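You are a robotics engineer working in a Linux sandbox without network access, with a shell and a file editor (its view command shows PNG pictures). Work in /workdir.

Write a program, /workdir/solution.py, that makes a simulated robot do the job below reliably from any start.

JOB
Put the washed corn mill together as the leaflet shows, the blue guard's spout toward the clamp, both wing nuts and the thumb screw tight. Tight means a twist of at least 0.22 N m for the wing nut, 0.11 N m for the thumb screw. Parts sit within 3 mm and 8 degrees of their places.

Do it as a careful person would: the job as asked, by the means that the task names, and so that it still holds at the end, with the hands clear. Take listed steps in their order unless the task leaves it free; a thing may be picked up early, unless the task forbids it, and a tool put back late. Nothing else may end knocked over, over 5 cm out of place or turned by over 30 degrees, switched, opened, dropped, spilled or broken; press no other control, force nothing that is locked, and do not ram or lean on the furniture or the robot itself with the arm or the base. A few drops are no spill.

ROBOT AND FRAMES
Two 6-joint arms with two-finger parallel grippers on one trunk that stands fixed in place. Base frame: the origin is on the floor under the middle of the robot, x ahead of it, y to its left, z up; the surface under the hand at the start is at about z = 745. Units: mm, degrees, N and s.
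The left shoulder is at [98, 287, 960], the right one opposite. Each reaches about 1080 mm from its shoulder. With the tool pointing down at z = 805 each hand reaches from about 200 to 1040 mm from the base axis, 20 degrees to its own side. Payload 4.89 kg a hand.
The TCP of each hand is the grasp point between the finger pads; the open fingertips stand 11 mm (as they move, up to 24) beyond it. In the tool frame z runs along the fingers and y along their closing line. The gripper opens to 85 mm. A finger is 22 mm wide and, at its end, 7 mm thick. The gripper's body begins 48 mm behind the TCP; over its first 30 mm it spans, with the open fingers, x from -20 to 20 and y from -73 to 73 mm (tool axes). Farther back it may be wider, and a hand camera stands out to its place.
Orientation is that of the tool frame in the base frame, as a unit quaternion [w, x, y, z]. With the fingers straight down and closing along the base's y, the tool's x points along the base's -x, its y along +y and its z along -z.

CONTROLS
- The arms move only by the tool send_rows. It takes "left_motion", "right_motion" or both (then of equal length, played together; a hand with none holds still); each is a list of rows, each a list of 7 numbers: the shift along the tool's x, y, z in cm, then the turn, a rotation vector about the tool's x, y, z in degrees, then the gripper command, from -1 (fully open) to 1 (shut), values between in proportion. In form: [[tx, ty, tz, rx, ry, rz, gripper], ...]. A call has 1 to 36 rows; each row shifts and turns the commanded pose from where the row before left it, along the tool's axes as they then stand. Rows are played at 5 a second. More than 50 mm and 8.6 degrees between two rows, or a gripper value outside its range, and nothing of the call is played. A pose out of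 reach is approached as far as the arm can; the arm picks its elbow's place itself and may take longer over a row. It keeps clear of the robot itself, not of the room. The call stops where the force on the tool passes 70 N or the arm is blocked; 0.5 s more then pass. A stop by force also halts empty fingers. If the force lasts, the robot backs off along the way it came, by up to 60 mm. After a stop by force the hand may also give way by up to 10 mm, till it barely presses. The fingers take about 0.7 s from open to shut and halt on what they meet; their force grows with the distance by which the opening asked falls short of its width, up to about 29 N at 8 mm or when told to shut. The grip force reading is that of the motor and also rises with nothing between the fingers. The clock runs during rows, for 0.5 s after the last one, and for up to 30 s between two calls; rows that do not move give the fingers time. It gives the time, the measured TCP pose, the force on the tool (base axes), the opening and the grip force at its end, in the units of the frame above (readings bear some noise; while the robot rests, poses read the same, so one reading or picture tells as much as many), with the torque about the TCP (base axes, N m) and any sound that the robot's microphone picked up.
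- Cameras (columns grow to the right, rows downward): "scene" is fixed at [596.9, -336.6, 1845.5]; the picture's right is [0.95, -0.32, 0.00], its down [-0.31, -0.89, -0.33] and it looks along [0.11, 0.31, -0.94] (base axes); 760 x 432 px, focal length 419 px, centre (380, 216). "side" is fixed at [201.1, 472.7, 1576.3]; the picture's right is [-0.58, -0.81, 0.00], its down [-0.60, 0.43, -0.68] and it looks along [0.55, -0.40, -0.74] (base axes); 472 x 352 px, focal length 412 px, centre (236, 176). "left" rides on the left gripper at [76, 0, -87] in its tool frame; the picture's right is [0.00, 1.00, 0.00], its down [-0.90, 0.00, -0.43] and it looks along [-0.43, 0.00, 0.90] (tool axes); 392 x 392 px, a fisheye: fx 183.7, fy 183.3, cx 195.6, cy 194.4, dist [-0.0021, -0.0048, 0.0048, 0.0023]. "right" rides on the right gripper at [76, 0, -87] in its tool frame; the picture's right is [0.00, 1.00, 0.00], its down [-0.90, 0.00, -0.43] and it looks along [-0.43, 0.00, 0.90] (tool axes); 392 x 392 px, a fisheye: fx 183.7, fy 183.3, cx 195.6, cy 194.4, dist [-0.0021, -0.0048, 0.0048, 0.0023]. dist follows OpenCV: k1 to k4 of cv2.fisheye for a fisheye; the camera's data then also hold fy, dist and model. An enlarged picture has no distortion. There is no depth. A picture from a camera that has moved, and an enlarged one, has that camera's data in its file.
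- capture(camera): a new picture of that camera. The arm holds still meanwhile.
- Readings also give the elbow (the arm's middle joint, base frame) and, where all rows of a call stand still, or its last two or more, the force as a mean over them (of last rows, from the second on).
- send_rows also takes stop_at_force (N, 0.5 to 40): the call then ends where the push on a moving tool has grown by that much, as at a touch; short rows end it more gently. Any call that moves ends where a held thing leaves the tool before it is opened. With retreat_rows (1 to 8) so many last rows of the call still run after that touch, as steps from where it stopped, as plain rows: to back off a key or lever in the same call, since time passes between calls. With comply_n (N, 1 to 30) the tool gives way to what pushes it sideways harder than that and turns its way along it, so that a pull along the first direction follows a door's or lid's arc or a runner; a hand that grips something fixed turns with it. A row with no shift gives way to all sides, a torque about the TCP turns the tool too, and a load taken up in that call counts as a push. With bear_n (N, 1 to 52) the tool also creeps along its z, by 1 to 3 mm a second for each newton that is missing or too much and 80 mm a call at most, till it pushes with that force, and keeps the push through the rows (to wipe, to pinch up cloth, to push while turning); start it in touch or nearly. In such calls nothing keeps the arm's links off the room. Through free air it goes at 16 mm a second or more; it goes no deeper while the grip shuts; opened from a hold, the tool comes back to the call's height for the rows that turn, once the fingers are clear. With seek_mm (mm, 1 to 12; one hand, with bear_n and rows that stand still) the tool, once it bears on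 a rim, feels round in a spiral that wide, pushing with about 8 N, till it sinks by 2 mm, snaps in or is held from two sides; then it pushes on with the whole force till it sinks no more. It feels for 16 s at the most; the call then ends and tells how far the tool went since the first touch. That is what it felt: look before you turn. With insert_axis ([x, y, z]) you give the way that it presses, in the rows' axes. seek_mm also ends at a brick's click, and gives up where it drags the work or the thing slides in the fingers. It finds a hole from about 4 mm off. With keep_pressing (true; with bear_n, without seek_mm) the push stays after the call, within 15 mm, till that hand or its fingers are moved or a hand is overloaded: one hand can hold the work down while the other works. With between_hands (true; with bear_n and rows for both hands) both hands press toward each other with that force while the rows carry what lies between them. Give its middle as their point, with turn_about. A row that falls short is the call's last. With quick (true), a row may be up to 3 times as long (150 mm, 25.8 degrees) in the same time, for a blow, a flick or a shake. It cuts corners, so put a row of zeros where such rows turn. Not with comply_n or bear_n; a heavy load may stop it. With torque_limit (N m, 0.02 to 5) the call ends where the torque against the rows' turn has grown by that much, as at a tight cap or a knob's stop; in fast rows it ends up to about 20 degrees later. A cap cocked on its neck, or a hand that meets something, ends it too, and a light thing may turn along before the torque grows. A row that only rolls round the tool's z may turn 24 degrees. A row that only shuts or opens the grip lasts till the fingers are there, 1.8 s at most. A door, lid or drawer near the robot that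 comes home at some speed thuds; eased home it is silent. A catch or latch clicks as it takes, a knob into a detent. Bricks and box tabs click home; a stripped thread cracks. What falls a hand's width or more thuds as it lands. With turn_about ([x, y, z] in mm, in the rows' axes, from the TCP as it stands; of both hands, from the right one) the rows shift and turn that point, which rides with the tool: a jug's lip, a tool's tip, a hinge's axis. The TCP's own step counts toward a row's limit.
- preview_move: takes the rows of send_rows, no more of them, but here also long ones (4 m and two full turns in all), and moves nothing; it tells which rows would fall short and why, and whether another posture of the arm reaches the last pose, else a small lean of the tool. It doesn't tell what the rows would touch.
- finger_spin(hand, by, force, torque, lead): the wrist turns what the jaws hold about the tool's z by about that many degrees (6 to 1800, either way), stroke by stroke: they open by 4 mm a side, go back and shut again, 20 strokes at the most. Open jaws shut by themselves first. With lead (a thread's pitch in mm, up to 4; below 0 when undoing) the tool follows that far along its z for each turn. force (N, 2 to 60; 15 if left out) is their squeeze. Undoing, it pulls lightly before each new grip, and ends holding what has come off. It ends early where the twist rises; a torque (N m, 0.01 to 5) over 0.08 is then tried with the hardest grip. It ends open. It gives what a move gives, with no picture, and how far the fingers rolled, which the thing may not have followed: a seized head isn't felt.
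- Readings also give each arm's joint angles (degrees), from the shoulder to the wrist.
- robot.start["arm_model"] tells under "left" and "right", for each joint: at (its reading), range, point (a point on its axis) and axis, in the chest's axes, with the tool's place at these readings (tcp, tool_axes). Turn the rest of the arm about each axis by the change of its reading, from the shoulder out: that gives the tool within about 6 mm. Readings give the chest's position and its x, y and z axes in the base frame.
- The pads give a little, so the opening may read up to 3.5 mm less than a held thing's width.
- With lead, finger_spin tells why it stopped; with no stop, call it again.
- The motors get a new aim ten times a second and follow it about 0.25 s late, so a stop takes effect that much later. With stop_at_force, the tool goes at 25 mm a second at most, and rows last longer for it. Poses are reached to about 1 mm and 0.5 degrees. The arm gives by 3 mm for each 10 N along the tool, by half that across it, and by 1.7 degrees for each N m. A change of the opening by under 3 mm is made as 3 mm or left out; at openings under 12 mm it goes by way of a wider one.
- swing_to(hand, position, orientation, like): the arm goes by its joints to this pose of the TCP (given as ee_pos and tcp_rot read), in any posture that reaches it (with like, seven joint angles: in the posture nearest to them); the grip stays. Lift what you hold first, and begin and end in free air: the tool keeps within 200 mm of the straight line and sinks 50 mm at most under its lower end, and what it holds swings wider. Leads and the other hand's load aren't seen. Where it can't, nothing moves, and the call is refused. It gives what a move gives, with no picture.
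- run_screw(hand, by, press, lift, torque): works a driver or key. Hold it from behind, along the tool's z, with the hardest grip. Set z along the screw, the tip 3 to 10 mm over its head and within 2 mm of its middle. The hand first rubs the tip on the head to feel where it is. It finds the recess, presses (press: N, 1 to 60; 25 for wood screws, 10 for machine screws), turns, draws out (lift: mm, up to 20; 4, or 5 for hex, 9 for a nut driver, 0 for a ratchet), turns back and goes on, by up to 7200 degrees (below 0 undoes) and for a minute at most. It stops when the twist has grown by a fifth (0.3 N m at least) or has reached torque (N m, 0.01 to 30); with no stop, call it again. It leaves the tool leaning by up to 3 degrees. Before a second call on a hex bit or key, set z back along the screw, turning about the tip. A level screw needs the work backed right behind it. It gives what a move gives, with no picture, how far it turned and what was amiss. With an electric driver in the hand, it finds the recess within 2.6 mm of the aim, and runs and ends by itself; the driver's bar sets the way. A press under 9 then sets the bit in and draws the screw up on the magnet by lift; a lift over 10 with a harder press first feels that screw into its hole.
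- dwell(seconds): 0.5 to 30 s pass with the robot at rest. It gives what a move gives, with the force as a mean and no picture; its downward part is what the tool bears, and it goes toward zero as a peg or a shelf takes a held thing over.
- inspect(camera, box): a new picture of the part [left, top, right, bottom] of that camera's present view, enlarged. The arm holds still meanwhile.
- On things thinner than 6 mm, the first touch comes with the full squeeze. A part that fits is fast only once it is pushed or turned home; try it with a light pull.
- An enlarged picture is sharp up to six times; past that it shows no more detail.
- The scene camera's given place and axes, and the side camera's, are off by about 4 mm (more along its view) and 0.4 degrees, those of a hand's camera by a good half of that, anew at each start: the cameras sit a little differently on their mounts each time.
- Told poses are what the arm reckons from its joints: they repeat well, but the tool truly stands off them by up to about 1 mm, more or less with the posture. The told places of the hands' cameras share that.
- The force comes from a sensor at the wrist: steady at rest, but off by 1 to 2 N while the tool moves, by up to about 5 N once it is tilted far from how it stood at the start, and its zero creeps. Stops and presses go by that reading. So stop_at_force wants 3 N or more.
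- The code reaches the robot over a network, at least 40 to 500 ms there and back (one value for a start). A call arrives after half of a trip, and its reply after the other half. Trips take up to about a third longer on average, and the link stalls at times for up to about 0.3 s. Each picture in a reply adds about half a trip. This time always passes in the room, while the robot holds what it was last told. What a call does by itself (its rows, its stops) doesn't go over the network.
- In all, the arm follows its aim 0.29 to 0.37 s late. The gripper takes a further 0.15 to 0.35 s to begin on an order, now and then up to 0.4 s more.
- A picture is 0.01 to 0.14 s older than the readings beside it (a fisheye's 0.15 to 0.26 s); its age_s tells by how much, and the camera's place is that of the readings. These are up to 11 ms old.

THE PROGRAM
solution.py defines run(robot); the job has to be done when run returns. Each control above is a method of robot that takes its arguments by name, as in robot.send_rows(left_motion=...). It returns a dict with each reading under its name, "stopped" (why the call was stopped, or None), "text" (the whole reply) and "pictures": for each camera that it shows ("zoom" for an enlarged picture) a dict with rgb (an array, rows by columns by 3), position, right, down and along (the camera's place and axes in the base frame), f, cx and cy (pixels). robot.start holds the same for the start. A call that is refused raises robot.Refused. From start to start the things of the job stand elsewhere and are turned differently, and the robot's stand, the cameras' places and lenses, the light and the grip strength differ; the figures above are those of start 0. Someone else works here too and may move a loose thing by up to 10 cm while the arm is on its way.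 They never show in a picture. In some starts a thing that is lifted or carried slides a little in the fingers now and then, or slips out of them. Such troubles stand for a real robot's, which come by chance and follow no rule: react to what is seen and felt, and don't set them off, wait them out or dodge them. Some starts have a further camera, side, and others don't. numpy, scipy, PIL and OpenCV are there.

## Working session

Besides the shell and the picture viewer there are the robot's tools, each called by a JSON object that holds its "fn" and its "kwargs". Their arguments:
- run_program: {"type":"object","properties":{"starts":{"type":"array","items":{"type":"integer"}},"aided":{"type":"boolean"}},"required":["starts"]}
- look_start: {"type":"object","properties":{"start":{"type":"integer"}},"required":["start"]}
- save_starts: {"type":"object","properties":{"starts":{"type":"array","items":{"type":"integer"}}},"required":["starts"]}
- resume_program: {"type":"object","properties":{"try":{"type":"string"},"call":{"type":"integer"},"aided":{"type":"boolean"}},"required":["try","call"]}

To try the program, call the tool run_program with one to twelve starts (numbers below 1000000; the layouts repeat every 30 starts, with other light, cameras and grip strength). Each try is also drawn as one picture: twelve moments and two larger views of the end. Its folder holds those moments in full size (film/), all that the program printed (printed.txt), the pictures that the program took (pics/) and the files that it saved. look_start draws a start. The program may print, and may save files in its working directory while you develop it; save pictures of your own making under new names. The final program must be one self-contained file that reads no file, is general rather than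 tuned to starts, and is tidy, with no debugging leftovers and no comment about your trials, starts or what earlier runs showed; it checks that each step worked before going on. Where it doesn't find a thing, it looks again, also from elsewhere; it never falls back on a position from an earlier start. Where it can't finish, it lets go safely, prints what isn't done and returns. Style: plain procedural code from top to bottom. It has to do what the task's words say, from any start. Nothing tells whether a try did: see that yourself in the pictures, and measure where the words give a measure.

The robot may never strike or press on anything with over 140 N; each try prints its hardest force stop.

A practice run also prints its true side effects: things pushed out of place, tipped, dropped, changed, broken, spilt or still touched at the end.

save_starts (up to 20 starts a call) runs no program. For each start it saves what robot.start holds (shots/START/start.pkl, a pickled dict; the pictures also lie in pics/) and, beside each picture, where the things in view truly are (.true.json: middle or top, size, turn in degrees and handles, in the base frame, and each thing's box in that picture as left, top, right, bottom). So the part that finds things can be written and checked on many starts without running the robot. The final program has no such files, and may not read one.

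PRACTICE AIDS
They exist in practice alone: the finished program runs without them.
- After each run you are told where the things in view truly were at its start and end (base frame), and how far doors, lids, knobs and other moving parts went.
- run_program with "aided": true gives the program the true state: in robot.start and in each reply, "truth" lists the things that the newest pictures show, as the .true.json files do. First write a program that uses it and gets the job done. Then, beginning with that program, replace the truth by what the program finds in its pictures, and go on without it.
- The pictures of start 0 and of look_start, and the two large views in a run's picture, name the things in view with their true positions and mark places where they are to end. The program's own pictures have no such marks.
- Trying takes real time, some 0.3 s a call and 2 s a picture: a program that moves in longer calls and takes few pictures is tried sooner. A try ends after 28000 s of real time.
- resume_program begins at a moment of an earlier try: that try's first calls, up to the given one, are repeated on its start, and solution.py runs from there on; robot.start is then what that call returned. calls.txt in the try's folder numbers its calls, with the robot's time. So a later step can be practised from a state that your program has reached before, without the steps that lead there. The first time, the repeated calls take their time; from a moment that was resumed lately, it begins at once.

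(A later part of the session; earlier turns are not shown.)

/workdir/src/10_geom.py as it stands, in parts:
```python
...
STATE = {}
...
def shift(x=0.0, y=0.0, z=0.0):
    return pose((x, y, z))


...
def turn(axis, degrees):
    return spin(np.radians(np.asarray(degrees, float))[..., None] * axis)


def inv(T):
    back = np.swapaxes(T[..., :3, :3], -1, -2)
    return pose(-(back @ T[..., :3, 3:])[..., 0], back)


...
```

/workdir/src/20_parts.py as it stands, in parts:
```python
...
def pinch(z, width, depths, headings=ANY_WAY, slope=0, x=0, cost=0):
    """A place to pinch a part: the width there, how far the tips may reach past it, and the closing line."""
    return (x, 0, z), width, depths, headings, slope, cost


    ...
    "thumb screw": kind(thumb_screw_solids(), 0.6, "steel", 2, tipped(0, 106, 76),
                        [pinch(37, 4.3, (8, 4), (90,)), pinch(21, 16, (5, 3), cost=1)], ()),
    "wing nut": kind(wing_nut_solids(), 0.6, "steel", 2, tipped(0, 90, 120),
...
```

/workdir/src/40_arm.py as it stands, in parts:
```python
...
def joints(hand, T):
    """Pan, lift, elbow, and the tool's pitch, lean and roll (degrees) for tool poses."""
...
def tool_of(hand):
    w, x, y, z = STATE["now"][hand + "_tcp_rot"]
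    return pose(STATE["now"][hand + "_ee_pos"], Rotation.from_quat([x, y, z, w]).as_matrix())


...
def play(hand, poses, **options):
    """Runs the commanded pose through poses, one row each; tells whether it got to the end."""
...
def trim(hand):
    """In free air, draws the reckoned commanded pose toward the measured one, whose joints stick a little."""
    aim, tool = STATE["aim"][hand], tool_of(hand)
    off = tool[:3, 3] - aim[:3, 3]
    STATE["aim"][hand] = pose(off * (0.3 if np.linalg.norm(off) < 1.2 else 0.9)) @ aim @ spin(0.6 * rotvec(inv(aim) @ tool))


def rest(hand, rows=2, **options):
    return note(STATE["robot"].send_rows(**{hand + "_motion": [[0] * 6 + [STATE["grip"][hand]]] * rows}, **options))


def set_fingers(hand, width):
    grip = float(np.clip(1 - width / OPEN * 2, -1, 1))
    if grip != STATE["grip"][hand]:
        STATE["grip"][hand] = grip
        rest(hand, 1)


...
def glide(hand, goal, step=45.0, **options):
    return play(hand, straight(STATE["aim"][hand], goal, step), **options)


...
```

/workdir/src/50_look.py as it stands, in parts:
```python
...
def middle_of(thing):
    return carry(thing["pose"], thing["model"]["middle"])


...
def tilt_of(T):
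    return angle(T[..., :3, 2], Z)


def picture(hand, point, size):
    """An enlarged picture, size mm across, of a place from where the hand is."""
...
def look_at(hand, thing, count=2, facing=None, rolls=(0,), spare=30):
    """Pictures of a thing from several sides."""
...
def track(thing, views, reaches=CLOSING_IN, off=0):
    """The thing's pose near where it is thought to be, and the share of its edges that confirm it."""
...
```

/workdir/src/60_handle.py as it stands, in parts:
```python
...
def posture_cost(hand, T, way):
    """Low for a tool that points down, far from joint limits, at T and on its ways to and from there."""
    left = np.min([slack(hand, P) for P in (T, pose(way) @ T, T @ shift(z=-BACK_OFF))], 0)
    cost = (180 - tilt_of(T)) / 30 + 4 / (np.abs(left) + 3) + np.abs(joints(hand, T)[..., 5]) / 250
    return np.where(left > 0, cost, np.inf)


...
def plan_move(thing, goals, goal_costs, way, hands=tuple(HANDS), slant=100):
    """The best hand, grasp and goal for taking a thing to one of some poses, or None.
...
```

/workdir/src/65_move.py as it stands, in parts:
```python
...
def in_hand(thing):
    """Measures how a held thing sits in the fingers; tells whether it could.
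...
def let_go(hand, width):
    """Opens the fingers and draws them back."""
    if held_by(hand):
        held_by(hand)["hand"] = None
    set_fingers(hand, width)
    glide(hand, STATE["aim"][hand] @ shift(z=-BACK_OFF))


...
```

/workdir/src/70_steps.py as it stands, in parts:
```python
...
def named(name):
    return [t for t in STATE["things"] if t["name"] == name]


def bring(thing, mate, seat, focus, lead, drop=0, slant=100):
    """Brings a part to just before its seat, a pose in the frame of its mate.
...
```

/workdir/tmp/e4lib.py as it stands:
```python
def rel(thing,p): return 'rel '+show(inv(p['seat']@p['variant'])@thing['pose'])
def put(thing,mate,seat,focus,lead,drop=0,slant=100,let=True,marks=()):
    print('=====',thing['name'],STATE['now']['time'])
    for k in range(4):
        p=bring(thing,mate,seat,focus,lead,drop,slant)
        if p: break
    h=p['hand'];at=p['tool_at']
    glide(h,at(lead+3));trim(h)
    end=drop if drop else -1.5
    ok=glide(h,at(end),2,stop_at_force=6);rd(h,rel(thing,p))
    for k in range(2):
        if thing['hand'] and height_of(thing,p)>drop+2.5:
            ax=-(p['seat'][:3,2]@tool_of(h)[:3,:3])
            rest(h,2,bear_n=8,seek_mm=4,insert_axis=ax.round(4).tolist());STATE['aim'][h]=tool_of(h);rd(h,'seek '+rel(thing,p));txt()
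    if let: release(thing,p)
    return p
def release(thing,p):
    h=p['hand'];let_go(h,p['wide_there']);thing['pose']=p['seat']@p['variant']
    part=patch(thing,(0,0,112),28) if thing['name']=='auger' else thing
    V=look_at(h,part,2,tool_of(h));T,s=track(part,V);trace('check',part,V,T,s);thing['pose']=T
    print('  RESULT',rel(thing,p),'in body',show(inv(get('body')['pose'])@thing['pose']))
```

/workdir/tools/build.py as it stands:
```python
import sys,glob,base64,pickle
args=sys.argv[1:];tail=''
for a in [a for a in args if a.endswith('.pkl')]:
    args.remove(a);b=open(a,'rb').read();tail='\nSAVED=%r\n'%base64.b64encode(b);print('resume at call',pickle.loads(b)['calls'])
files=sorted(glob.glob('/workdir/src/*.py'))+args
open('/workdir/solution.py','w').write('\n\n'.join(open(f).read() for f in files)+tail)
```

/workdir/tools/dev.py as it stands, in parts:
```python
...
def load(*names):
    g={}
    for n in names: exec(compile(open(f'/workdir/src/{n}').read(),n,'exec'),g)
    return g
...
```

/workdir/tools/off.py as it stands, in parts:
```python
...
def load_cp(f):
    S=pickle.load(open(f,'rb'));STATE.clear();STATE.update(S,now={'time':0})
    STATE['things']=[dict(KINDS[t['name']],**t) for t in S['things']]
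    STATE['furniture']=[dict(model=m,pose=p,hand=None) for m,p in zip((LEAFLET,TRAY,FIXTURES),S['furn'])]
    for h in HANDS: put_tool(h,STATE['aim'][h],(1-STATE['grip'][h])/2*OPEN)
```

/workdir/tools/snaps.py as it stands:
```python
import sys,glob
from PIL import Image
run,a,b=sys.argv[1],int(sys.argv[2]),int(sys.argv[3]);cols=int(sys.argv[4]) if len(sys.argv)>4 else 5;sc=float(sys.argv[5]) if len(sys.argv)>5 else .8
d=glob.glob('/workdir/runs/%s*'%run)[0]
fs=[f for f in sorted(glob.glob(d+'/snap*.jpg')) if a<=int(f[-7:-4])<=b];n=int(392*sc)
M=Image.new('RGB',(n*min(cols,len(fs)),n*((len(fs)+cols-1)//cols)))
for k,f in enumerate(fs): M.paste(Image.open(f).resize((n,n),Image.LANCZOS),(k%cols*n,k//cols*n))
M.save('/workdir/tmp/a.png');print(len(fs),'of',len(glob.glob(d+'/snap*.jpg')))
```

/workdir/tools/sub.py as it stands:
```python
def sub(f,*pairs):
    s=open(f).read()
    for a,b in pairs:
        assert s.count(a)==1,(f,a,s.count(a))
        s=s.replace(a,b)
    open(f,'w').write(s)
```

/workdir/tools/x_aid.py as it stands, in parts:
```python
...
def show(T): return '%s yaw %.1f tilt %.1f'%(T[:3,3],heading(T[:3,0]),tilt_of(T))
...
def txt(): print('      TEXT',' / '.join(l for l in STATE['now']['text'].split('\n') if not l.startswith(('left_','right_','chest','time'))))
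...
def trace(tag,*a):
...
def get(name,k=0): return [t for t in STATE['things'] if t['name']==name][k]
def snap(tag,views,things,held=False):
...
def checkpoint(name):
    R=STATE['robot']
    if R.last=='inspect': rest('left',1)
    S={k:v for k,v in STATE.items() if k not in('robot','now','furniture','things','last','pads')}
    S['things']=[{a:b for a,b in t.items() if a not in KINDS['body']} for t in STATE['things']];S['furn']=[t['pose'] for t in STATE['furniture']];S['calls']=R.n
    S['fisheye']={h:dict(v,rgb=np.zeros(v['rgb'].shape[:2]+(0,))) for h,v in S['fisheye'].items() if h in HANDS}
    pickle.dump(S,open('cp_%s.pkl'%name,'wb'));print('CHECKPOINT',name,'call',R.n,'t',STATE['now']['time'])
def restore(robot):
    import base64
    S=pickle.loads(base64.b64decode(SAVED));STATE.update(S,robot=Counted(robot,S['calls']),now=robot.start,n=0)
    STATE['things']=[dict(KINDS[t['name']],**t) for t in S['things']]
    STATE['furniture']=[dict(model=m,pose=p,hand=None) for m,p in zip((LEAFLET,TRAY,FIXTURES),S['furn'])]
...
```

```bash
cd /workdir && cat > tmp/e7.py <<'EOF'
def roll(h,deg,lead=0,**o):
    n=int(np.ceil(abs(deg)/23));return play(h,[STATE['aim'][h]@turn(Z,deg*(k+1)/n)@shift(z=lead*deg/360*(k+1)/n) for k in range(n)],**o)
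def st(h,tag):
    b=get('body');T=inv(b['pose'])@tool_of(h);r=STATE['now']
    print('%6.1f'%r['time'],tag,'tool in body',T[:3,3],'roll %.0f'%r[h+'_joint angles'][-1],'myroll %.0f'%joints(h,tool_of(h))[5],'F',r[h+'_ft_force'],'M',r[h+'_wrist_torque'],'open',r[h+'_opening'],'|',(r['stopped'] or '')[:120])
def run(robot):
    restore(robot)
    b=get('body');n=[t for t in named('wing nut') if t['hand']][0];h=n['hand']
    print('nut in body',show(inv(b['pose'])@n['pose']),'grip',show(n['grip']))
    st(h,'start')
    glide(h,STATE['aim'][h]@shift(z=24),1,stop_at_force=4);st(h,'down');txt()
    print('nut in body',show(inv(b['pose'])@n['pose']))
    checkpoint('nut2')
    for k in range(3):
        roll(h,48,bear_n=4);st(h,'roll');txt();STATE['aim'][h]=tool_of(h)
    V=[picture(h,middle_of(n),70)];snap('a',V,[n],True)
    for k in range(3):
        n['hand']=None
        set_fingers(h,48);st(h,'open')
        roll(h,-180);st(h,'back')
        V=[picture(h,middle_of(n),70)];snap('a',V,[],True)
        set_fingers(h,0);st(h,'shut')
        roll(h,180,bear_n=3,torque_limit=0.3);st(h,'roll');txt();STATE['aim'][h]=tool_of(h)
    checkpoint('nut3')
    set_fingers(h,48);glide(h,STATE['aim'][h]@shift(z=-45))
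EOF
./py tools/build.py tools/x_aid.py tmp/e4lib.py tmp/e7.py runs/023_start9/cp_nut1.pkl
```

```text
resume at call 483
```

{"fn": "resume_program", "kwargs": {"try": "023_start9", "call": 483, "aided": true}}

```text
start 9: the program ran to its end; ended at 917 s after 23 calls; force stops 0; side effects: none; picture: runs/024_start9/film.png
truly, at the start (base frame, mm): mill body middle [836.0, -21.0, 826.0], turned -1.0 degrees; auger middle [827.0, -159.0, 769.0], turned 107.0 degrees; ring burr middle [902.0, 385.0, 758.0], turned -49.0 degrees; hub burr middle [884.0, 271.0, 763.0], turned -89.0 degrees; meal guard middle [896.0, 177.0, 765.0], turned -179.0 degrees; thrust ring middle [1017.0, -357.0, 757.0], turned 140.0 degrees; mill spring middle [963.0, -390.0, 761.0], turned -28.0 degrees; thrust cup middle [1067.0, -337.0, 760.0], turned 158.0 degrees; mill yoke middle [1048.0, 377.0, 779.0], turned -13.0 degrees; spacer sleeve middle [828.0, 398.0, 769.0], turned -30.0 degrees; fibre washer middle [804.0, 240.0, 766.0], turned -89.0 degrees; spacer sleeve middle [831.0, 340.0, 769.0], turned 156.0 degrees; fibre washer middle [805.0, 180.0, 766.0], turned -89.0 degrees; mill hopper middle [837.0, -269.0, 796.0], turned 91.0 degrees; wing nut middle [961.0, 348.0, 764.0], turned -89.0 degrees; wing nut middle [940.0, 244.0, 764.0], turned 76.0 degrees
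truly, at the end (base frame, mm): mill body middle [843.0, -36.0, 826.0], turned 151.0 degrees; hub burr middle [801.0, -13.0, 857.0], turned -116.0 degrees; meal guard middle [810.0, -17.0, 850.0], turned 150.0 degrees; thrust ring middle [801.0, -12.0, 870.0], turned 141.0 degrees; mill spring middle [800.0, -13.0, 880.0], turned -6.0 degrees; thrust cup middle [800.0, -13.0, 893.0], turned 171.0 degrees; mill yoke middle [801.0, -13.0, 894.0], turned -29.0 degrees; spacer sleeve middle [840.0, 56.0, 854.0], turned -68.0 degrees; fibre washer middle [763.0, -80.0, 881.0], turned -112.0 degrees; spacer sleeve middle [763.0, -81.0, 854.0], turned 133.0 degrees; fibre washer middle [839.0, 56.0, 881.0], turned -103.0 degrees; mill hopper middle [837.0, -269.0, 796.0], turned 91.0 degrees; wing nut middle [763.0, -80.0, 899.0], turned -172.0 degrees; wing nut middle [940.0, 244.0, 764.0], turned 76.0 degrees; thumb screw middle [842.0, -390.0, 762.0], turned -14.0 degrees; red board middle [919.0, -28.0, 770.0], turned -89.0 degrees
.04, -0.01] open 18.0 | 
      TEXT left joints allow a turn about the tool's z of: [170.0, -170.0]
nut in body [  0.71  78.69 134.99] yaw 179.7 tilt 0.2
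CHECKPOINT nut2 call 485 t 880.1
 881.7 roll tool in body [  1.13  78.63 159.42] roll -50 myroll -50 F [0.1, 0.2, 3.5] M [-0.02, 0.0, 0.02] open 18.0 | 
      TEXT left joints allow a turn about the tool's z of: [120.0, -220.0]
 883.3 roll tool in body [  1.04  78.58 159.32] roll -98 myroll -98 F [-0.1, 0.0, 4.0] M [0.12, -0.04, 0.02] open 18.0 | 
      TEXT left joints allow a turn about the tool's z of: [70.0, -270.0]
 884.8 roll tool in body [  0.99  78.67 159.12] roll -146 myroll -146 F [-0.6, -0.3, 4.7] M [0.08, -0.05, 0.05] open 18.0 | 
      TEXT left joints allow a turn about the tool's z of: [30.0, -320.0]
 887.2 open tool in body [  0.85  78.7  158.42] roll -146 myroll -146 F [0.3, -0.9, 0.8] M [0.14, 0.04, 0.0] open 48.0 | 
 889.8 back tool in body [  0.99  78.67 158.42] roll 34 myroll 34 F [-0.9, -1.1, 1.4] M [0.16, -0.15, -0.01] open 48.0 | 
 892.4 shut tool in body [  0.94  78.75 158.52] roll 34 myroll 34 F [-0.9, -1.6, 1.6] M [0.1, -0.14, -0.01] open 18.0 | 
 895.2 roll tool in body [  0.94  78.75 157.62] roll -146 myroll -146 F [-0.6, -0.5, 1.2] M [0.07, -0.13, 0.03] open 18.0 | 
      TEXT left joints allow a turn about the tool's z of: [30.0, -320.0]
 897.0 open tool in body [  0.94  78.75 157.62] roll -146 myroll -146 F [-0.5, -0.7, 1.0] M [0.12, -0.1, -0.01] open 48.0 | 
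 899.5 back tool in body [  0.99  78.67 157.22] roll 34 myroll 34 F [-0.4, -0.6, 1.5] M [0.11, -0.08, 0.01] open 48.0 | 
 901.9 shut tool in body [  0.94  78.75 157.22] roll 34 myroll 34 F [-0.6, -0.3, 1.6] M [0.02, -0.1, -0.01] open 18.0 | 
 904.8 roll tool in body [  1.25  78.81 156.42] roll -146 myroll -146 F [0.4, 0.0, 1.2] M [0.01, 0.04, 0.03] open 18.0 | 
      TEXT left joints allow a turn about the tool's z of: [30.0, -320.0]
 906.5 open tool in body [  1.25  78.81 156.42] roll -146 myroll -146 F [0.3, 0.0, 0.8] M [0.01, 0.04, 0.0] open 48.0 | 
 909.1 back tool in body [  1.16  78.76 156.02] roll 34 myroll 34 F [-0.1, -0.6, 0.9] M [0.1, -0.03, -0.01] open 48.0 | 
 911.2 shut tool in body [  1.21  78.68 156.12] roll 34 myroll 34 F [-0.4, -0.8, 1.1] M [0.12, -0.06, -0.01] open 18.0 | 
 914.1 roll tool in body [  1.12  78.85 155.42] roll -146 myroll -146 F [-0.4, 0.5, 4.2] M [-0.06, -0.09, 0.03] open 18.0 | 
      TEXT left joints allow a turn about the tool's z of: [30.0, -320.0]
CHECKPOINT nut3 call 504 t 914.1
```

```bash
cd /workdir && ls runs/024_start9 && head -12 runs/024_start9/printed.txt | cut -c1-260 && ./py tools/snaps.py 024_start9 1 4 4 1
```

```text
calls.txt
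cp_nut2.pkl
cp_nut3.pkl
film
film.png
pics
printed.txt
snap001.jpg
snap002.jpg
snap003.jpg
snap004.jpg
solution.py
nut in body [  0.61  78.24 149.99] yaw 179.7 tilt 0.4 grip [-0.44 -0.07 24.62] yaw -179.3 tilt 179.7
 874.1 start tool in body [  1.27  78.36 174.52] roll -2 myroll -2 F [-0.3, -0.5, 0.9] M [0.09, -0.06, -0.01] open 18.0 | 
 880.1 down tool in body [  1.08  78.71 159.62] roll -2 myroll -2 F [-0.1, -0.6, 1.8] M [0.07, -0.04, -0.01] open 18.0 | 
      TEXT left joints allow a turn about the tool's z of: [170.0, -170.0]
nut in body [  0.71  78.69 134.99] yaw 179.7 tilt 0.2
CHECKPOINT nut2 call 485 t 880.1
 881.7 roll tool in body [  1.13  78.63 159.42] roll -50 myroll -50 F [0.1, 0.2, 3.5] M [-0.02, 0.0, 0.02] open 18.0 | 
      TEXT left joints allow a turn about the tool's z of: [120.0, -220.0]
 883.3 roll tool in body [  1.04  78.58 159.32] roll -98 myroll -98 F [-0.1, 0.0, 4.0] M [0.12, -0.04, 0.02] open 18.0 | 
      TEXT left joints allow a turn about the tool's z of: [70.0, -270.0]
 884.8 roll tool in body [  0.99  78.67 159.12] roll -146 myroll -146 F [-0.6, -0.3, 4.7] M [0.08, -0.05, 0.05] open 18.0 | 
      TEXT left joints allow a turn about the tool's z of: [30.0, -320.0]
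4 of 4
```

View /workdir/tmp/a.png

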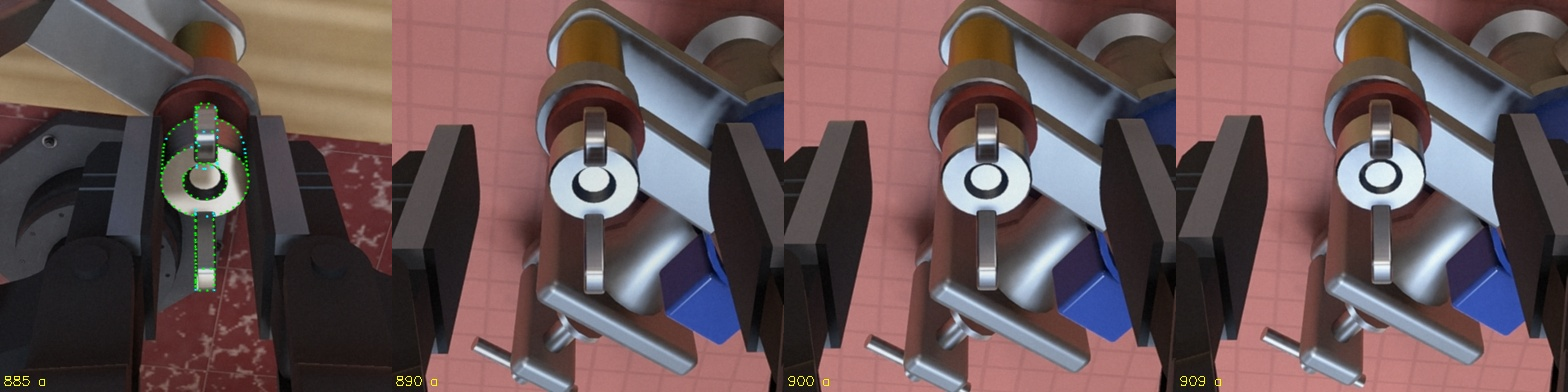

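```bash
cd /workdir
cat > tmp/e7lib.py <<'EOF'
def roll(h,deg,lead=0,step=23,**o):
    n=int(np.ceil(abs(deg)/step));return play(h,[STATE['aim'][h]@turn(Z,deg*(k+1)/n)@shift(z=lead*deg/360*(k+1)/n) for k in range(n)],**o)
def st(h,tag):
    b=get('body');T=inv(b['pose'])@tool_of(h);r=STATE['now']
    print('%6.1f'%r['time'],tag,T[:3,3],'roll %.1f'%r[h+'_joint angles'][-1],'F',r[h+'_ft_force'],'M',r[h+'_wrist_torque'],'open',r[h+'_opening'],'|',(r['stopped'] or '')[:120])
EOF
cat > tmp/e7.py <<'EOF'
def run(robot):
    restore(robot)
    b=get('body');h='left'
    set_fingers(h,48);st(h,'open');STATE['aim'][h]=tool_of(h)
    glide(h,STATE['aim'][h]@shift(z=-1.5))
    for k in range(16):
        set_fingers(h,48)
        roll(h,-180)
        set_fingers(h,0)
        ok=roll(h,180,1.25,23 if k<7 else 8,torque_limit=0.06);st(h,'roll %d'%k)
        if not ok: txt();break
        if k==6: checkpoint('nut4')
    checkpoint('nut5')
    for k in range(14):
        roll(h,4,1.25);st(h,'step')
        if abs(STATE['now'][h+'_wrist_torque'][2])>0.33: break
    txt()
    set_fingers(h,48);st(h,'open');glide(h,STATE['aim'][h]@shift(z=-45))
    checkpoint('screw')
EOF
./py tools/build.py tools/x_aid.py tmp/e4lib.py tmp/e7lib.py tmp/e7.py runs/024_start9/cp_nut3.pkl
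```

```text
resume at call 504
```

{"fn": "resume_program", "kwargs": {"try": "024_start9", "call": 504, "aided": true}}

```text
start 9: the program ran to its end; ended at 957 s after 26 calls; force stops 0; side effects: none; picture: runs/025_start9/film.png
truly, at the start (base frame, mm): mill body middle [836.0, -21.0, 826.0], turned -1.0 degrees; auger middle [827.0, -159.0, 769.0], turned 107.0 degrees; ring burr middle [902.0, 385.0, 758.0], turned -49.0 degrees; hub burr middle [884.0, 271.0, 763.0], turned -89.0 degrees; meal guard middle [896.0, 177.0, 765.0], turned -179.0 degrees; thrust ring middle [1017.0, -357.0, 757.0], turned 140.0 degrees; mill spring middle [963.0, -390.0, 761.0], turned -28.0 degrees; thrust cup middle [1067.0, -337.0, 760.0], turned 158.0 degrees; mill yoke middle [1048.0, 377.0, 779.0], turned -13.0 degrees; spacer sleeve middle [828.0, 398.0, 769.0], turned -30.0 degrees; fibre washer middle [804.0, 240.0, 766.0], turned -89.0 degrees; spacer sleeve middle [831.0, 340.0, 769.0], turned 156.0 degrees; fibre washer middle [805.0, 180.0, 766.0], turned -89.0 degrees; mill hopper middle [837.0, -269.0, 796.0], turned 91.0 degrees; wing nut middle [961.0, 348.0, 764.0], turned -89.0 degrees; wing nut middle [940.0, 244.0, 764.0], turned 76.0 degrees
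truly, at the end (base frame, mm): mill body middle [843.0, -36.0, 826.0], turned 151.0 degrees; hub burr middle [801.0, -13.0, 857.0], turned -116.0 degrees; meal guard middle [810.0, -17.0, 850.0], turned 150.0 degrees; thrust ring middle [801.0, -12.0, 870.0], turned 141.0 degrees; mill spring middle [800.0, -13.0, 880.0], turned -6.0 degrees; thrust cup middle [800.0, -13.0, 893.0], turned 171.0 degrees; mill yoke middle [801.0, -13.0, 894.0], turned -29.0 degrees; spacer sleeve middle [840.0, 56.0, 854.0], turned -68.0 degrees; fibre washer middle [763.0, -80.0, 881.0], turned -113.0 degrees; spacer sleeve middle [763.0, -81.0, 854.0], turned 133.0 degrees; fibre washer middle [839.0, 56.0, 881.0], turned -103.0 degrees; mill hopper middle [837.0, -269.0, 796.0], turned 91.0 degrees; wing nut middle [763.0, -80.0, 897.0], turned 159.0 degrees; wing nut middle [940.0, 244.0, 764.0], turned 76.0 degrees; thumb screw middle [842.0, -390.0, 762.0], turned -14.0 degrees; red board middle [919.0, -28.0, 770.0], turned -89.0 degrees
 915.8 open [  1.35  78.64 155.22] roll -145.9 F [-0.6, -0.1, 1.2] M [0.02, -0.1, -0.01] open 48.0 | 
 925.2 roll 0 [  1.24  79.03 155.72] roll -145.6 F [-1.4, 0.1, 0.6] M [0.04, -0.14, 0.03] open 18.0 | 
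   call 513 STOPPED stopped in row 8 (left hand): the torque grew by the amount asked; the commanded pose is now the measured one
 937.0 roll 1 [  1.08  78.71 155.42] roll -131.8 F [-0.3, 0.8, 1.0] M [-0.09, -0.02, -0.04] open 18.0 | 
      TEXT left joints allow a turn about the tool's z of: [40.0, -300.0]
CHECKPOINT nut5 call 514 t 937.0
 938.1 step [  1.08  78.71 155.32] roll -135.6 F [-0.5, 0.0, 0.7] M [0.03, -0.07, 0.05] open 18.0 | 
 939.3 step [  1.08  78.71 155.32] roll -139.8 F [-0.3, -0.7, 1.4] M [0.1, -0.05, 0.02] open 18.0 | 
 940.4 step [  1.08  78.71 155.32] roll -143.8 F [-0.6, -0.7, 1.0] M [0.1, -0.07, 0.02] open 18.0 | 
 941.6 step [  1.08  78.71 155.32] roll -147.7 F [0.1, 0.0, 0.8] M [0.0, 0.01, 0.03] open 18.0 | 
 942.8 step [  1.08  78.71 155.32] roll -151.9 F [-0.6, -0.4, 0.7] M [0.08, -0.08, 0.04] open 18.0 | 
 944.0 step [  1.08  78.71 155.32] roll -155.6 F [0.2, -0.1, 0.4] M [0.03, 0.03, 0.04] open 18.0 | 
 945.1 step [  1.08  78.71 155.32] roll -159.7 F [-0.3, 0.0, 1.7] M [0.03, -0.05, 0.03] open 18.0 | 
 946.3 step [  1.08  78.71 155.22] roll -163.8 F [-0.6, 0.2, 0.7] M [-0.03, -0.1, 0.03] open 18.0 | 
 947.5 step [  1.08  78.71 155.22] roll -167.6 F [-0.2, -1.0, 0.8] M [0.15, -0.01, 0.04] open 18.0 | 
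 948.8 step [  1.08  78.71 155.22] roll -171.8 F [-0.7, -0.7, 1.4] M [0.1, -0.11, 0.0] open 18.0 | 
 949.9 step [  1.08  78.71 155.22] roll -175.4 F [-0.8, 2.9, 1.7] M [0.01, -0.01, 0.03] open 18.0 | 
 951.0 step [  1.08  78.71 155.22] roll -175.4 F [-0.3, 2.7, 1.4] M [0.01, 0.05, 0.02] open 18.0 | 
 952.2 step [  1.03  78.8  155.12] roll -175.4 F [2.4, 1.4, 1.2] M [-0.03, -0.01, -0.02] open 18.0 | 
 953.4 step [  1.02  79.02 155.12] roll -175.3 F [2.0, 3.6, 1.5] M [0.04, -0.02, -0.02] open 18.0 | 
      TEXT left hand out of reach, approached as far as the arm can: row 1 (row 1: joint 6 at its end (1 is at the shoulder); short by 1.0 mm and 4.0 degrees) / left joints allow a turn about the tool's z of: [0.0, -350.0]
 955.5 open [  1.03  78.8  155.12] roll -175.3 F [0.2, -0.3, 1.4] M [0.06, 0.0, -0.01] open 48.0 | 
CHECKPOINT screw call 530 t 956.9
```

```bash
cd /workdir && cat > tmp/e7.py <<'EOF'
def run(robot):
    restore(robot)
    b=get('body');h='left'
    set_fingers(h,48);st(h,'open');STATE['aim'][h]=tool_of(h)
    glide(h,STATE['aim'][h]@shift(z=-1.5))
    for k in range(16):
        set_fingers(h,48)
        roll(h,-180)
        set_fingers(h,0)
        if k==7: checkpoint('nut4')
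        ok=roll(h,180,1.25,23 if k<7 else 8,torque_limit=0.15);st(h,'roll %d'%k)
        if not ok: txt();break
    checkpoint('nut5')
    for k in range(10):
        roll(h,3,1.25);st(h,'step')
        if abs(STATE['now'][h+'_wrist_torque'][2])>0.4: break
    txt()
    set_fingers(h,48);st(h,'open');glide(h,STATE['aim'][h]@shift(z=-45))
    checkpoint('screw')
EOF
./py tools/build.py tools/x_aid.py tmp/e4lib.py tmp/e7lib.py tmp/e7.py runs/024_start9/cp_nut3.pkl
```

```text
resume at call 504
```

{"fn": "resume_program", "kwargs": {"try": "024_start9", "call": 504, "aided": true}}

```text
start 9: the program ran to its end; ended at 1020 s after 50 calls; force stops 0; side effects: none; picture: runs/026_start9/film.png
truly, at the start (base frame, mm): mill body middle [836.0, -21.0, 826.0], turned -1.0 degrees; auger middle [827.0, -159.0, 769.0], turned 107.0 degrees; ring burr middle [902.0, 385.0, 758.0], turned -49.0 degrees; hub burr middle [884.0, 271.0, 763.0], turned -89.0 degrees; meal guard middle [896.0, 177.0, 765.0], turned -179.0 degrees; thrust ring middle [1017.0, -357.0, 757.0], turned 140.0 degrees; mill spring middle [963.0, -390.0, 761.0], turned -28.0 degrees; thrust cup middle [1067.0, -337.0, 760.0], turned 158.0 degrees; mill yoke middle [1048.0, 377.0, 779.0], turned -13.0 degrees; spacer sleeve middle [828.0, 398.0, 769.0], turned -30.0 degrees; fibre washer middle [804.0, 240.0, 766.0], turned -89.0 degrees; spacer sleeve middle [831.0, 340.0, 769.0], turned 156.0 degrees; fibre washer middle [805.0, 180.0, 766.0], turned -89.0 degrees; mill hopper middle [837.0, -269.0, 796.0], turned 91.0 degrees; wing nut middle [961.0, 348.0, 764.0], turned -89.0 degrees; wing nut middle [940.0, 244.0, 764.0], turned 76.0 degrees
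truly, at the end (base frame, mm): mill body middle [843.0, -36.0, 826.0], turned 150.0 degrees; hub burr middle [801.0, -12.0, 857.0], turned -116.0 degrees; meal guard middle [810.0, -17.0, 850.0], turned 150.0 degrees; thrust ring middle [801.0, -12.0, 870.0], turned 140.0 degrees; mill spring middle [800.0, -13.0, 880.0], turned -8.0 degrees; thrust cup middle [801.0, -13.0, 893.0], turned 173.0 degrees; mill yoke middle [801.0, -13.0, 894.0], turned -30.0 degrees; spacer sleeve middle [840.0, 55.0, 854.0], turned -68.0 degrees; fibre washer middle [763.0, -80.0, 881.0], turned 50.0 degrees; spacer sleeve middle [762.0, -80.0, 854.0], turned 132.0 degrees; fibre washer middle [839.0, 55.0, 881.0], turned -104.0 degrees; mill hopper middle [837.0, -269.0, 796.0], turned 91.0 degrees; wing nut middle [762.0, -80.0, 893.0], turned 154.0 degrees; wing nut middle [940.0, 244.0, 764.0], turned 76.0 degrees; thumb screw middle [842.0, -390.0, 762.0], turned -14.0 degrees; red board middle [919.0, -28.0, 770.0], turned -89.0 degrees
  1.35  78.64 155.22] roll -145.9 F [-0.6, -0.1, 1.2] M [0.02, -0.1, -0.01] open 48.0 | 
 924.0 roll 0 [  1.2   78.9  155.72] roll -145.8 F [-0.7, -1.0, 0.9] M [0.17, -0.08, 0.02] open 18.0 | 
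 932.8 roll 1 [  1.04  78.58 155.02] roll -145.9 F [-0.8, -0.1, 0.9] M [0.03, -0.09, 0.02] open 18.0 | 
 941.6 roll 2 [  1.48  78.82 154.52] roll -145.9 F [-0.5, -0.3, 1.1] M [0.02, -0.02, 0.02] open 18.0 | 
 951.4 roll 3 [  1.04  78.58 153.62] roll -145.9 F [-0.8, -0.2, 0.7] M [0.05, -0.08, 0.03] open 18.0 | 
 960.2 roll 4 [  1.48  78.82 152.62] roll -145.8 F [-2.0, -0.4, 1.4] M [0.08, -0.13, 0.02] open 18.0 | 
 968.6 roll 5 [  1.13  78.63 152.12] roll -145.9 F [-0.4, -0.1, 1.0] M [0.12, -0.07, 0.03] open 18.0 | 
 979.0 roll 6 [  1.13  78.63 151.82] roll -145.8 F [0.4, -0.9, 4.0] M [0.07, -0.07, 0.07] open 18.0 | 
CHECKPOINT nut4 call 536 t 985.4
 994.6 roll 7 [  2.14  79.07 151.62] roll -145.9 F [-3.2, 0.3, 4.3] M [0.04, -0.03, 0.1] open 18.0 | 
   call 541 STOPPED stopped in row 4 (left hand): the torque grew by the amount asked; the commanded pose is now the measured one
1005.0 roll 8 [  1.17  78.54 151.52] roll 8.1 F [-0.4, -0.7, 1.2] M [0.11, -0.07, -0.12] open 18.0 | 
      TEXT left joints allow a turn about the tool's z of: [180.0, -160.0]
CHECKPOINT nut5 call 542 t 1005.0
1006.1 step [  1.21  78.68 151.52] roll 5.8 F [0.0, -0.4, 0.9] M [0.02, -0.03, 0.1] open 18.0 | 
1007.2 step [  1.26  78.59 151.62] roll 2.4 F [-0.6, -0.5, 0.9] M [0.03, -0.07, 0.11] open 17.5 | 
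1008.4 step [  1.26  78.59 151.72] roll -0.4 F [-0.6, -0.7, 1.0] M [0.08, -0.09, 0.06] open 17.5 | 
1009.6 step [  1.21  78.68 151.82] roll -3.7 F [-0.5, -0.9, 1.1] M [0.1, -0.1, 0.01] open 17.5 | 
1010.8 step [  1.21  78.68 151.82] roll -6.7 F [-0.9, -0.7, 1.2] M [0.03, -0.14, -0.02] open 17.2 | 
1012.0 step [  1.3   78.72 151.82] roll -9.6 F [-0.6, -0.3, 1.0] M [0.07, -0.06, -0.01] open 16.8 | 
1013.2 step [  1.57  78.65 151.82] roll -12.4 F [-0.6, 0.0, 0.7] M [0.08, -0.04, 0.08] open 16.8 | 
1014.3 step [  1.44  78.68 151.82] roll -15.4 F [-0.6, -0.3, 0.7] M [-0.05, -0.03, 0.06] open 16.8 | 
1015.5 step [  1.44  78.68 151.82] roll -18.6 F [-0.8, -0.6, 1.0] M [0.06, -0.04, 0.09] open 16.8 | 
1016.6 step [  1.44  78.68 151.82] roll -21.5 F [0.3, -0.5, 0.8] M [0.05, -0.04, 0.07] open 16.8 | 
      TEXT left joints allow a turn about the tool's z of: [150.0, -190.0]
1018.5 open [  1.44  78.68 151.82] roll -21.6 F [0.1, -0.3, 0.9] M [0.05, 0.0, -0.03] open 48.0 | 
CHECKPOINT screw call 554 t 1019.6
```

```bash
cd /workdir && cat tools/off.py && cat > tmp/d1.py <<'EOF'
import pickle,numpy as np
np.set_printoptions(precision=2,suppress=True)
for f in ['020_start9/cp_auger','020_start9/cp_ring','021_start9/cp_yoke','023_start9/cp_nut1','026_start9/cp_screw']:
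    S=pickle.load(open('runs/%s.pkl'%f,'rb'))
    print(f,S['bench'][:3,3],[ (t['name'][:4],t['pose'][:3,3]) for t in S['things'] if t['name'] in('body','washer','yoke')])
EOF
./py tmp/d1.py; grep -n "mount\|locate  body\|plan    body" runs/020_start9/printed.txt | cut -c1-220
cat > tmp/e7.py <<'EOF'
def run(robot):
    restore(robot)
    b=get('body');h='left'
    set_fingers(h,48);glide(h,STATE['aim'][h]@shift(z=-2));set_fingers(h,0)
    for k in range(30):
        roll(h,3 if k>3 else 7,0);st(h,'step')
        if abs(STATE['now'][h+'_wrist_torque'][2])>0.42: break
    txt()
    for k in range(3): rest(h,2);st(h,'rest')
    set_fingers(h,48);st(h,'open');glide(h,STATE['aim'][h]@shift(z=-45))
    checkpoint('screw')
EOF
./py tools/build.py tools/x_aid.py tmp/e4lib.py tmp/e7lib.py tmp/e7.py runs/026_start9/cp_nut5.pkl
```

```text
# offline: load src + harness with a checkpoint
import glob,pickle,sys
exec('\n\n'.join(open(f).read() for f in sorted(glob.glob('/workdir/src/*.py'))+['/workdir/tools/x_aid.py']))
def put_tool(h,T,opening=None):
    q=Rotation.from_matrix(T[:3,:3]).as_quat();STATE['now'][h+'_ee_pos']=T[:3,3].tolist();STATE['now'][h+'_tcp_rot']=[q[3],*q[:3]];STATE['aim'][h]=T
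    if opening is not None: STATE['now'][h+'_opening']=opening
def load_cp(f):
    S=pickle.load(open(f,'rb'));STATE.clear();STATE.update(S,now={'time':0})
    STATE['things']=[dict(KINDS[t['name']],**t) for t in S['things']]
    STATE['furniture']=[dict(model=m,pose=p,hand=None) for m,p in zip((LEAFLET,TRAY,FIXTURES),S['furn'])]
    for h in HANDS: put_tool(h,STATE['aim'][h],(1-STATE['grip'][h])/2*OPEN)
020_start9/cp_auger [918.57 -28.53 753.91] [('body', array([801.41, -12.84, 754.38])), ('yoke', array([1048.07,  375.63,  754.04])), ('wash', array([804.37, 238.8 , 763.69])), ('wash', array([805.09, 179.25, 764.53]))]
020_start9/cp_ring [918.57 -28.53 753.91] [('body', array([801.41, -12.84, 754.38])), ('yoke', array([1048.07,  375.63,  754.04])), ('wash', array([804.37, 238.8 , 763.69])), ('wash', array([805.09, 179.25, 764.53]))]
021_start9/cp_yoke [918.57 -28.53 753.91] [('body', array([801.41, -12.84, 754.38])), ('yoke', array([1048.07,  375.63,  754.04])), ('wash', array([804.37, 238.8 , 763.69])), ('wash', array([805.09, 179.25, 764.53]))]
023_start9/cp_nut1 [918.57 -28.53 753.91] [('body', array([801.41, -12.84, 754.38])), ('yoke', array([801.  , -13.94, 868.82])), ('wash', array([762.97, -80.56, 878.47])), ('wash', array([838.27,  54.96, 878.57]))]
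026_start9/cp_screw [918.57 -28.53 753.91] [('body', array([801.41, -12.84, 754.38])), ('yoke', array([801.  , -13.94, 868.82])), ('wash', array([762.97, -80.56, 878.47])), ('wash', array([838.27,  54.96, 878.57]))]
2: 172.8 mount   left [-0.95 -0.71 -2.71] [-0.15 -0.02  0.31] [883.09 -22.78 753.22] [0.71 0.72 0.62 0.67] 0.6051651634484264
3: 196.7 mount   right [-1.81  0.54 -0.53] [ 0.   -0.   -0.21] [883.49 -21.77 753.91] [0.76 0.72 0.7  0.74] 0.5783570544413121
6: 196.7 plan    body right pick [827.59 -21.01 818.72] yaw 179.3 tilt 179.9 place [847.21 -37.7  818.65] yaw -29.1 tilt 180.0 wide 48 48 cost 6.2
9: 261.1 locate  body [801.41 -12.84 754.38] yaw 150.9 tilt 0.0 moved [ 2.49 -1.51 -3.03] [ 0.1 -0.3  0. ] share 0.57 2
resume at call 542
```

{"fn": "resume_program", "kwargs": {"try": "026_start9", "call": 542, "aided": true}}

```text
start 9: the program ran to its end; ended at 1037 s after 25 calls; force stops 0; side effects: none; picture: runs/027_start9/film.png
truly, at the start (base frame, mm): mill body middle [836.0, -21.0, 826.0], turned -1.0 degrees; auger middle [827.0, -159.0, 769.0], turned 107.0 degrees; ring burr middle [902.0, 385.0, 758.0], turned -49.0 degrees; hub burr middle [884.0, 271.0, 763.0], turned -89.0 degrees; meal guard middle [896.0, 177.0, 765.0], turned -179.0 degrees; thrust ring middle [1017.0, -357.0, 757.0], turned 140.0 degrees; mill spring middle [963.0, -390.0, 761.0], turned -28.0 degrees; thrust cup middle [1067.0, -337.0, 760.0], turned 158.0 degrees; mill yoke middle [1048.0, 377.0, 779.0], turned -13.0 degrees; spacer sleeve middle [828.0, 398.0, 769.0], turned -30.0 degrees; fibre washer middle [804.0, 240.0, 766.0], turned -89.0 degrees; spacer sleeve middle [831.0, 340.0, 769.0], turned 156.0 degrees; fibre washer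 middle [805.0, 180.0, 766.0], turned -89.0 degrees; mill hopper middle [837.0, -269.0, 796.0], turned 91.0 degrees; wing nut middle [961.0, 348.0, 764.0], turned -89.0 degrees; wing nut middle [940.0, 244.0, 764.0], turned 76.0 degrees
truly, at the end (base frame, mm): mill body middle [843.0, -36.0, 826.0], turned 150.0 degrees; hub burr middle [801.0, -12.0, 857.0], turned -116.0 degrees; meal guard middle [810.0, -17.0, 850.0], turned 150.0 degrees; thrust ring middle [801.0, -12.0, 870.0], turned 140.0 degrees; mill spring middle [800.0, -13.0, 880.0], turned -8.0 degrees; thrust cup middle [801.0, -13.0, 893.0], turned 172.0 degrees; mill yoke middle [801.0, -13.0, 894.0], turned -30.0 degrees; spacer sleeve middle [840.0, 55.0, 854.0], turned -68.0 degrees; fibre washer middle [763.0, -80.0, 881.0], turned 50.0 degrees; spacer sleeve middle [762.0, -80.0, 854.0], turned 132.0 degrees; fibre washer middle [840.0, 55.0, 881.0], turned -104.0 degrees; mill hopper middle [837.0, -269.0, 796.0], turned 91.0 degrees; wing nut middle [762.0, -80.0, 893.0], turned 125.0 degrees; wing nut middle [940.0, 244.0, 764.0], turned 76.0 degrees; thumb screw middle [842.0, -390.0, 762.0], turned -14.0 degrees; red board middle [919.0, -28.0, 770.0], turned -89.0 degrees
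1011.1 step [  1.39  78.77 153.72] roll 1.6 F [-0.6, -1.1, 1.1] M [0.17, -0.13, 0.06] open 18.0 | 
1012.2 step [  1.39  78.77 153.72] roll -5.6 F [-0.6, -0.7, 0.5] M [0.05, -0.1, 0.03] open 17.5 | 
1013.4 step [  1.39  78.77 153.72] roll -12.7 F [-0.4, -0.5, 0.6] M [0.05, -0.06, -0.02] open 16.8 | 
1014.5 step [  1.43  78.91 153.62] roll -19.5 F [-0.1, -0.4, 1.0] M [0.04, 0.02, 0.08] open 16.8 | 
1015.7 step [  1.43  78.91 153.62] roll -22.4 F [-0.1, -0.3, 0.9] M [-0.01, -0.02, 0.11] open 16.8 | 
1016.9 step [  1.43  78.91 153.62] roll -25.4 F [-0.3, 0.0, 1.5] M [0.02, -0.06, 0.11] open 16.5 | 
1018.0 step [  1.38  79.   153.62] roll -28.3 F [-0.9, -0.2, 1.4] M [0.02, -0.06, 0.1] open 16.8 | 
1019.2 step [  1.38  79.   153.62] roll -31.4 F [-0.6, -0.6, 0.7] M [0.08, -0.04, 0.16] open 16.8 | 
1020.5 step [  1.38  79.   153.62] roll -34.3 F [-0.6, -0.1, 0.7] M [0.02, -0.08, 0.16] open 16.8 | 
1021.7 step [  1.38  79.   153.62] roll -37.1 F [-0.6, -0.1, 0.7] M [0.0, -0.07, 0.19] open 16.8 | 
1022.8 step [  1.38  79.   153.62] roll -40.1 F [-1.0, -0.9, 0.9] M [0.12, -0.12, 0.24] open 16.8 | 
1024.0 step [  1.47  79.04 153.62] roll -42.9 F [-0.9, -1.1, 1.0] M [0.15, -0.12, 0.25] open 16.8 | 
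1025.1 step [  1.47  79.04 153.62] roll -46.0 F [-0.2, -0.3, 0.7] M [0.03, -0.03, 0.3] open 17.2 | 
1026.3 step [  1.51  78.96 153.62] roll -48.9 F [-0.3, -0.1, 0.9] M [0.06, -0.05, 0.29] open 17.2 | 
1027.5 step [  1.65  78.92 153.62] roll -52.1 F [-0.6, 0.4, 1.1] M [0.04, -0.04, 0.34] open 17.2 | 
1028.6 step [  1.7   78.83 153.62] roll -54.8 F [0.0, 0.4, 0.7] M [-0.04, -0.01, 0.39] open 17.2 | 
1029.8 step [  1.79  78.88 153.62] roll -57.8 F [-1.3, 0.2, 1.3] M [0.04, -0.11, 0.46] open 17.2 | 
      TEXT left joints allow a turn about the tool's z of: [110.0, -230.0]
1031.1 rest [  1.83  78.79 153.62] roll -58.2 F [-1.7, 0.4, 1.1] M [0.05, 0.01, 0.24] open 17.2 | 
1032.4 rest [  1.83  78.79 153.62] roll -58.3 F [-0.1, -0.5, 0.7] M [0.01, -0.07, 0.19] open 17.2 | 
1033.8 rest [  1.83  78.79 153.62] roll -58.3 F [-1.7, 0.6, 1.0] M [0.04, 0.06, 0.13] open 17.2 | 
1035.5 open [  1.21  78.68 153.82] roll -58.9 F [-0.5, -0.2, 1.3] M [0.04, -0.09, -0.02] open 48.5 | 
CHECKPOINT screw call 567 t 1036.7
```

```bash
cd /workdir
cat > tmp/s.py <<'EOF'
from sub import sub
sub('src/20_parts.py',("[pinch(37, 4.3, (8, 4), (90,)), pinch(21, 16, (5, 3), cost=1)], ()),",
"[pinch(37, 4.3, (8, 4), (90,)), pinch(37, 31.2, (4, 2.5, 1.5), (0,), cost=1),\n                         pinch(21, 16, (5, 3), cost=1)], ()),"))
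EOF
PYTHONPATH=tools ./py tmp/s.py
cat > tmp/d1.py <<'EOF'
from off import *
load_cp('runs/027_start9/cp_screw.pkl')
for t in STATE['things']: t['hand']=None
s=get('thumb screw');print(show(s['pose']),s['pose'][:3,:3],middle_of(s))
y=get('yoke');goal=y['pose']@shift(z=45)
P=s['pinches']
for p in P:
    s['pinches']=[p]
    pl=plan_move(s,goal@turn(Z,np.arange(0,360,15)),0,20*Z);trace('plan',s,pl)
    if pl: print(show(pl['hold']))
EOF
PYTHONPATH=tools ./py tmp/d1.py; ls runs/027_start9/film; ls start0/pics
```

```text
00_911s.png
01_911s.png
02_960s.png
03_960s.png
04_960s.png
05_960s.png
06_1011s.png
07_1011s.png
08_1011s.png
09_1011s.png
10_1037s.png
11_1037s.png
000_left.json
000_left.png
000_right.json
000_right.png
000_scene.json
000_scene.png
000_side.json
000_side.pngTraceback (most recent call last):
  File "/workdir/tmp/d1.py", line 1, in <module>
    from off import *
  File "/workdir/tools/off.py", line 3, in <module>
    exec('\n\n'.join(open(f).read() for f in sorted(glob.glob('/workdir/src/*.py'))+['/workdir/tools/x_aid.py']))
    ~~~~^^^^^^^^^^^^^^^^^^^^^^^^^^^^^^^^^^^^^^^^^^^^^^^^^^^^^^^^^^^^^^^^^^^^^^^^^^^^^^^^^^^^^^^^^^^^^^^^^^^^^^^^^
  File "<string>", line 3, in <module>
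ModuleNotFoundError: No module named 'cv2'
```

```bash
cd /workdir && cat py; echo $PYTHONPATH; grep -n "thumb screw" -A2 src/20_parts.py | head
```

```text
#!/bin/bash
OMP_NUM_THREADS=1 OPENBLAS_NUM_THREADS=1 PYTHONPATH=$PYTHONPATH:/workdir/tools exec python3 "$@"
95:    "thumb screw": kind(thumb_screw_solids(), 0.6, "steel", 2, tipped(0, 106, 76),
96-                        [pinch(37, 4.3, (8, 4), (90,)), pinch(37, 31.2, (4, 2.5, 1.5), (0,), cost=1),
97-                         pinch(21, 16, (5, 3), cost=1)], ()),
```

```bash
cd /workdir && ./py tmp/d1.py
```

```text
[ 847.21 -368.75  766.61] yaw -14.7 tilt 103.5 [[ 0.97 -0.08 -0.24]
 [-0.25 -0.22 -0.94]
 [ 0.02  0.97 -0.23]] [ 841.61 -390.56  761.22]
   0.0 plan    thumb screw None
   0.0 plan    thumb screw right pick [ 838.18 -401.8   780.83] yaw 75.6 tilt 166.5 place [779.84  -8.67 943.82] yaw 36.8 tilt 90.0 wide 53 53 cost 8.9
[-0.   21.81 30.  ] yaw 90.0 tilt 90.0
   0.0 plan    thumb screw right pick [ 840.9  -393.32  782.36] yaw 75.6 tilt 166.5 place [779.78 -13.8  934.82] yaw 36.7 tilt 90.0 wide 38 38 cost 8.3
[ 0.52 21.21 21.  ] yaw 88.6 tilt 90.0
```

```bash
cd /workdir && cat > tmp/s.py <<'EOF'
from sub import sub
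sub('src/20_parts.py',("[pinch(37, 4.3, (8, 4), (90,)), pinch(37, 31.2, (4, 2.5, 1.5), (0,), cost=1),\n                         pinch(21, 16, (5, 3), cost=1)], ()),",
"[pinch(37, 4.3, (8, 4), (90,)), pinch(37, 31.2, (4, 2.5, 1.5), (0,), cost=1)], ()),"))
sub('src/60_handle.py',("cost = (180 - tilt_of(T)) / 30 + 4","cost = (180 - tilt_of(T)) / 30 - 0.6 * T[..., 2, 0] + 4"),
('"""Low for a tool that points down, far from joint limits, at T','"""Low for a tool that points down or has its camera on top, far from joint limits, at T'))
EOF
./py tmp/s.py
cat > tmp/e7.py <<'EOF'
def run(robot):
    restore(robot);STATE['loud']=1
    for t in STATE['things']: t['hand']=None
    b=get('body');s=get('thumb screw');y=get('yoke')
    n=min(named('wing nut'),key=lambda t:np.linalg.norm(middle_of(t)-middle_of(b)));n['pose']=b['pose']@shift(0,78,128.5)
    s['fold']=24
    p=bring(s,y,shift(z=50.5),((0,0,44),28),0,0);h=p['hand'];at=p['tool_at']
    glide(h,at(4));trim(h);st(h,rel(s,p))
    checkpoint('screw1')
    glide(h,at(-14),1,stop_at_force=4);st(h,rel(s,p));txt()
    in_hand(s);st(h,rel(s,p))
    checkpoint('screw2')
    let_go(h,p['wide_there']);s['fold']=2
    V=look_at(h,s,2);T,sh=track(s,V,off=2);trace('check',s,V,T,sh);s['pose']=T
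    print('in body',show(inv(b['pose'])@T))
    checkpoint('screw3')
EOF
./py tools/build.py tools/x_aid.py tmp/e4lib.py tmp/e7lib.py tmp/e7.py runs/027_start9/cp_screw.pkl
```

```text
resume at call 567
```

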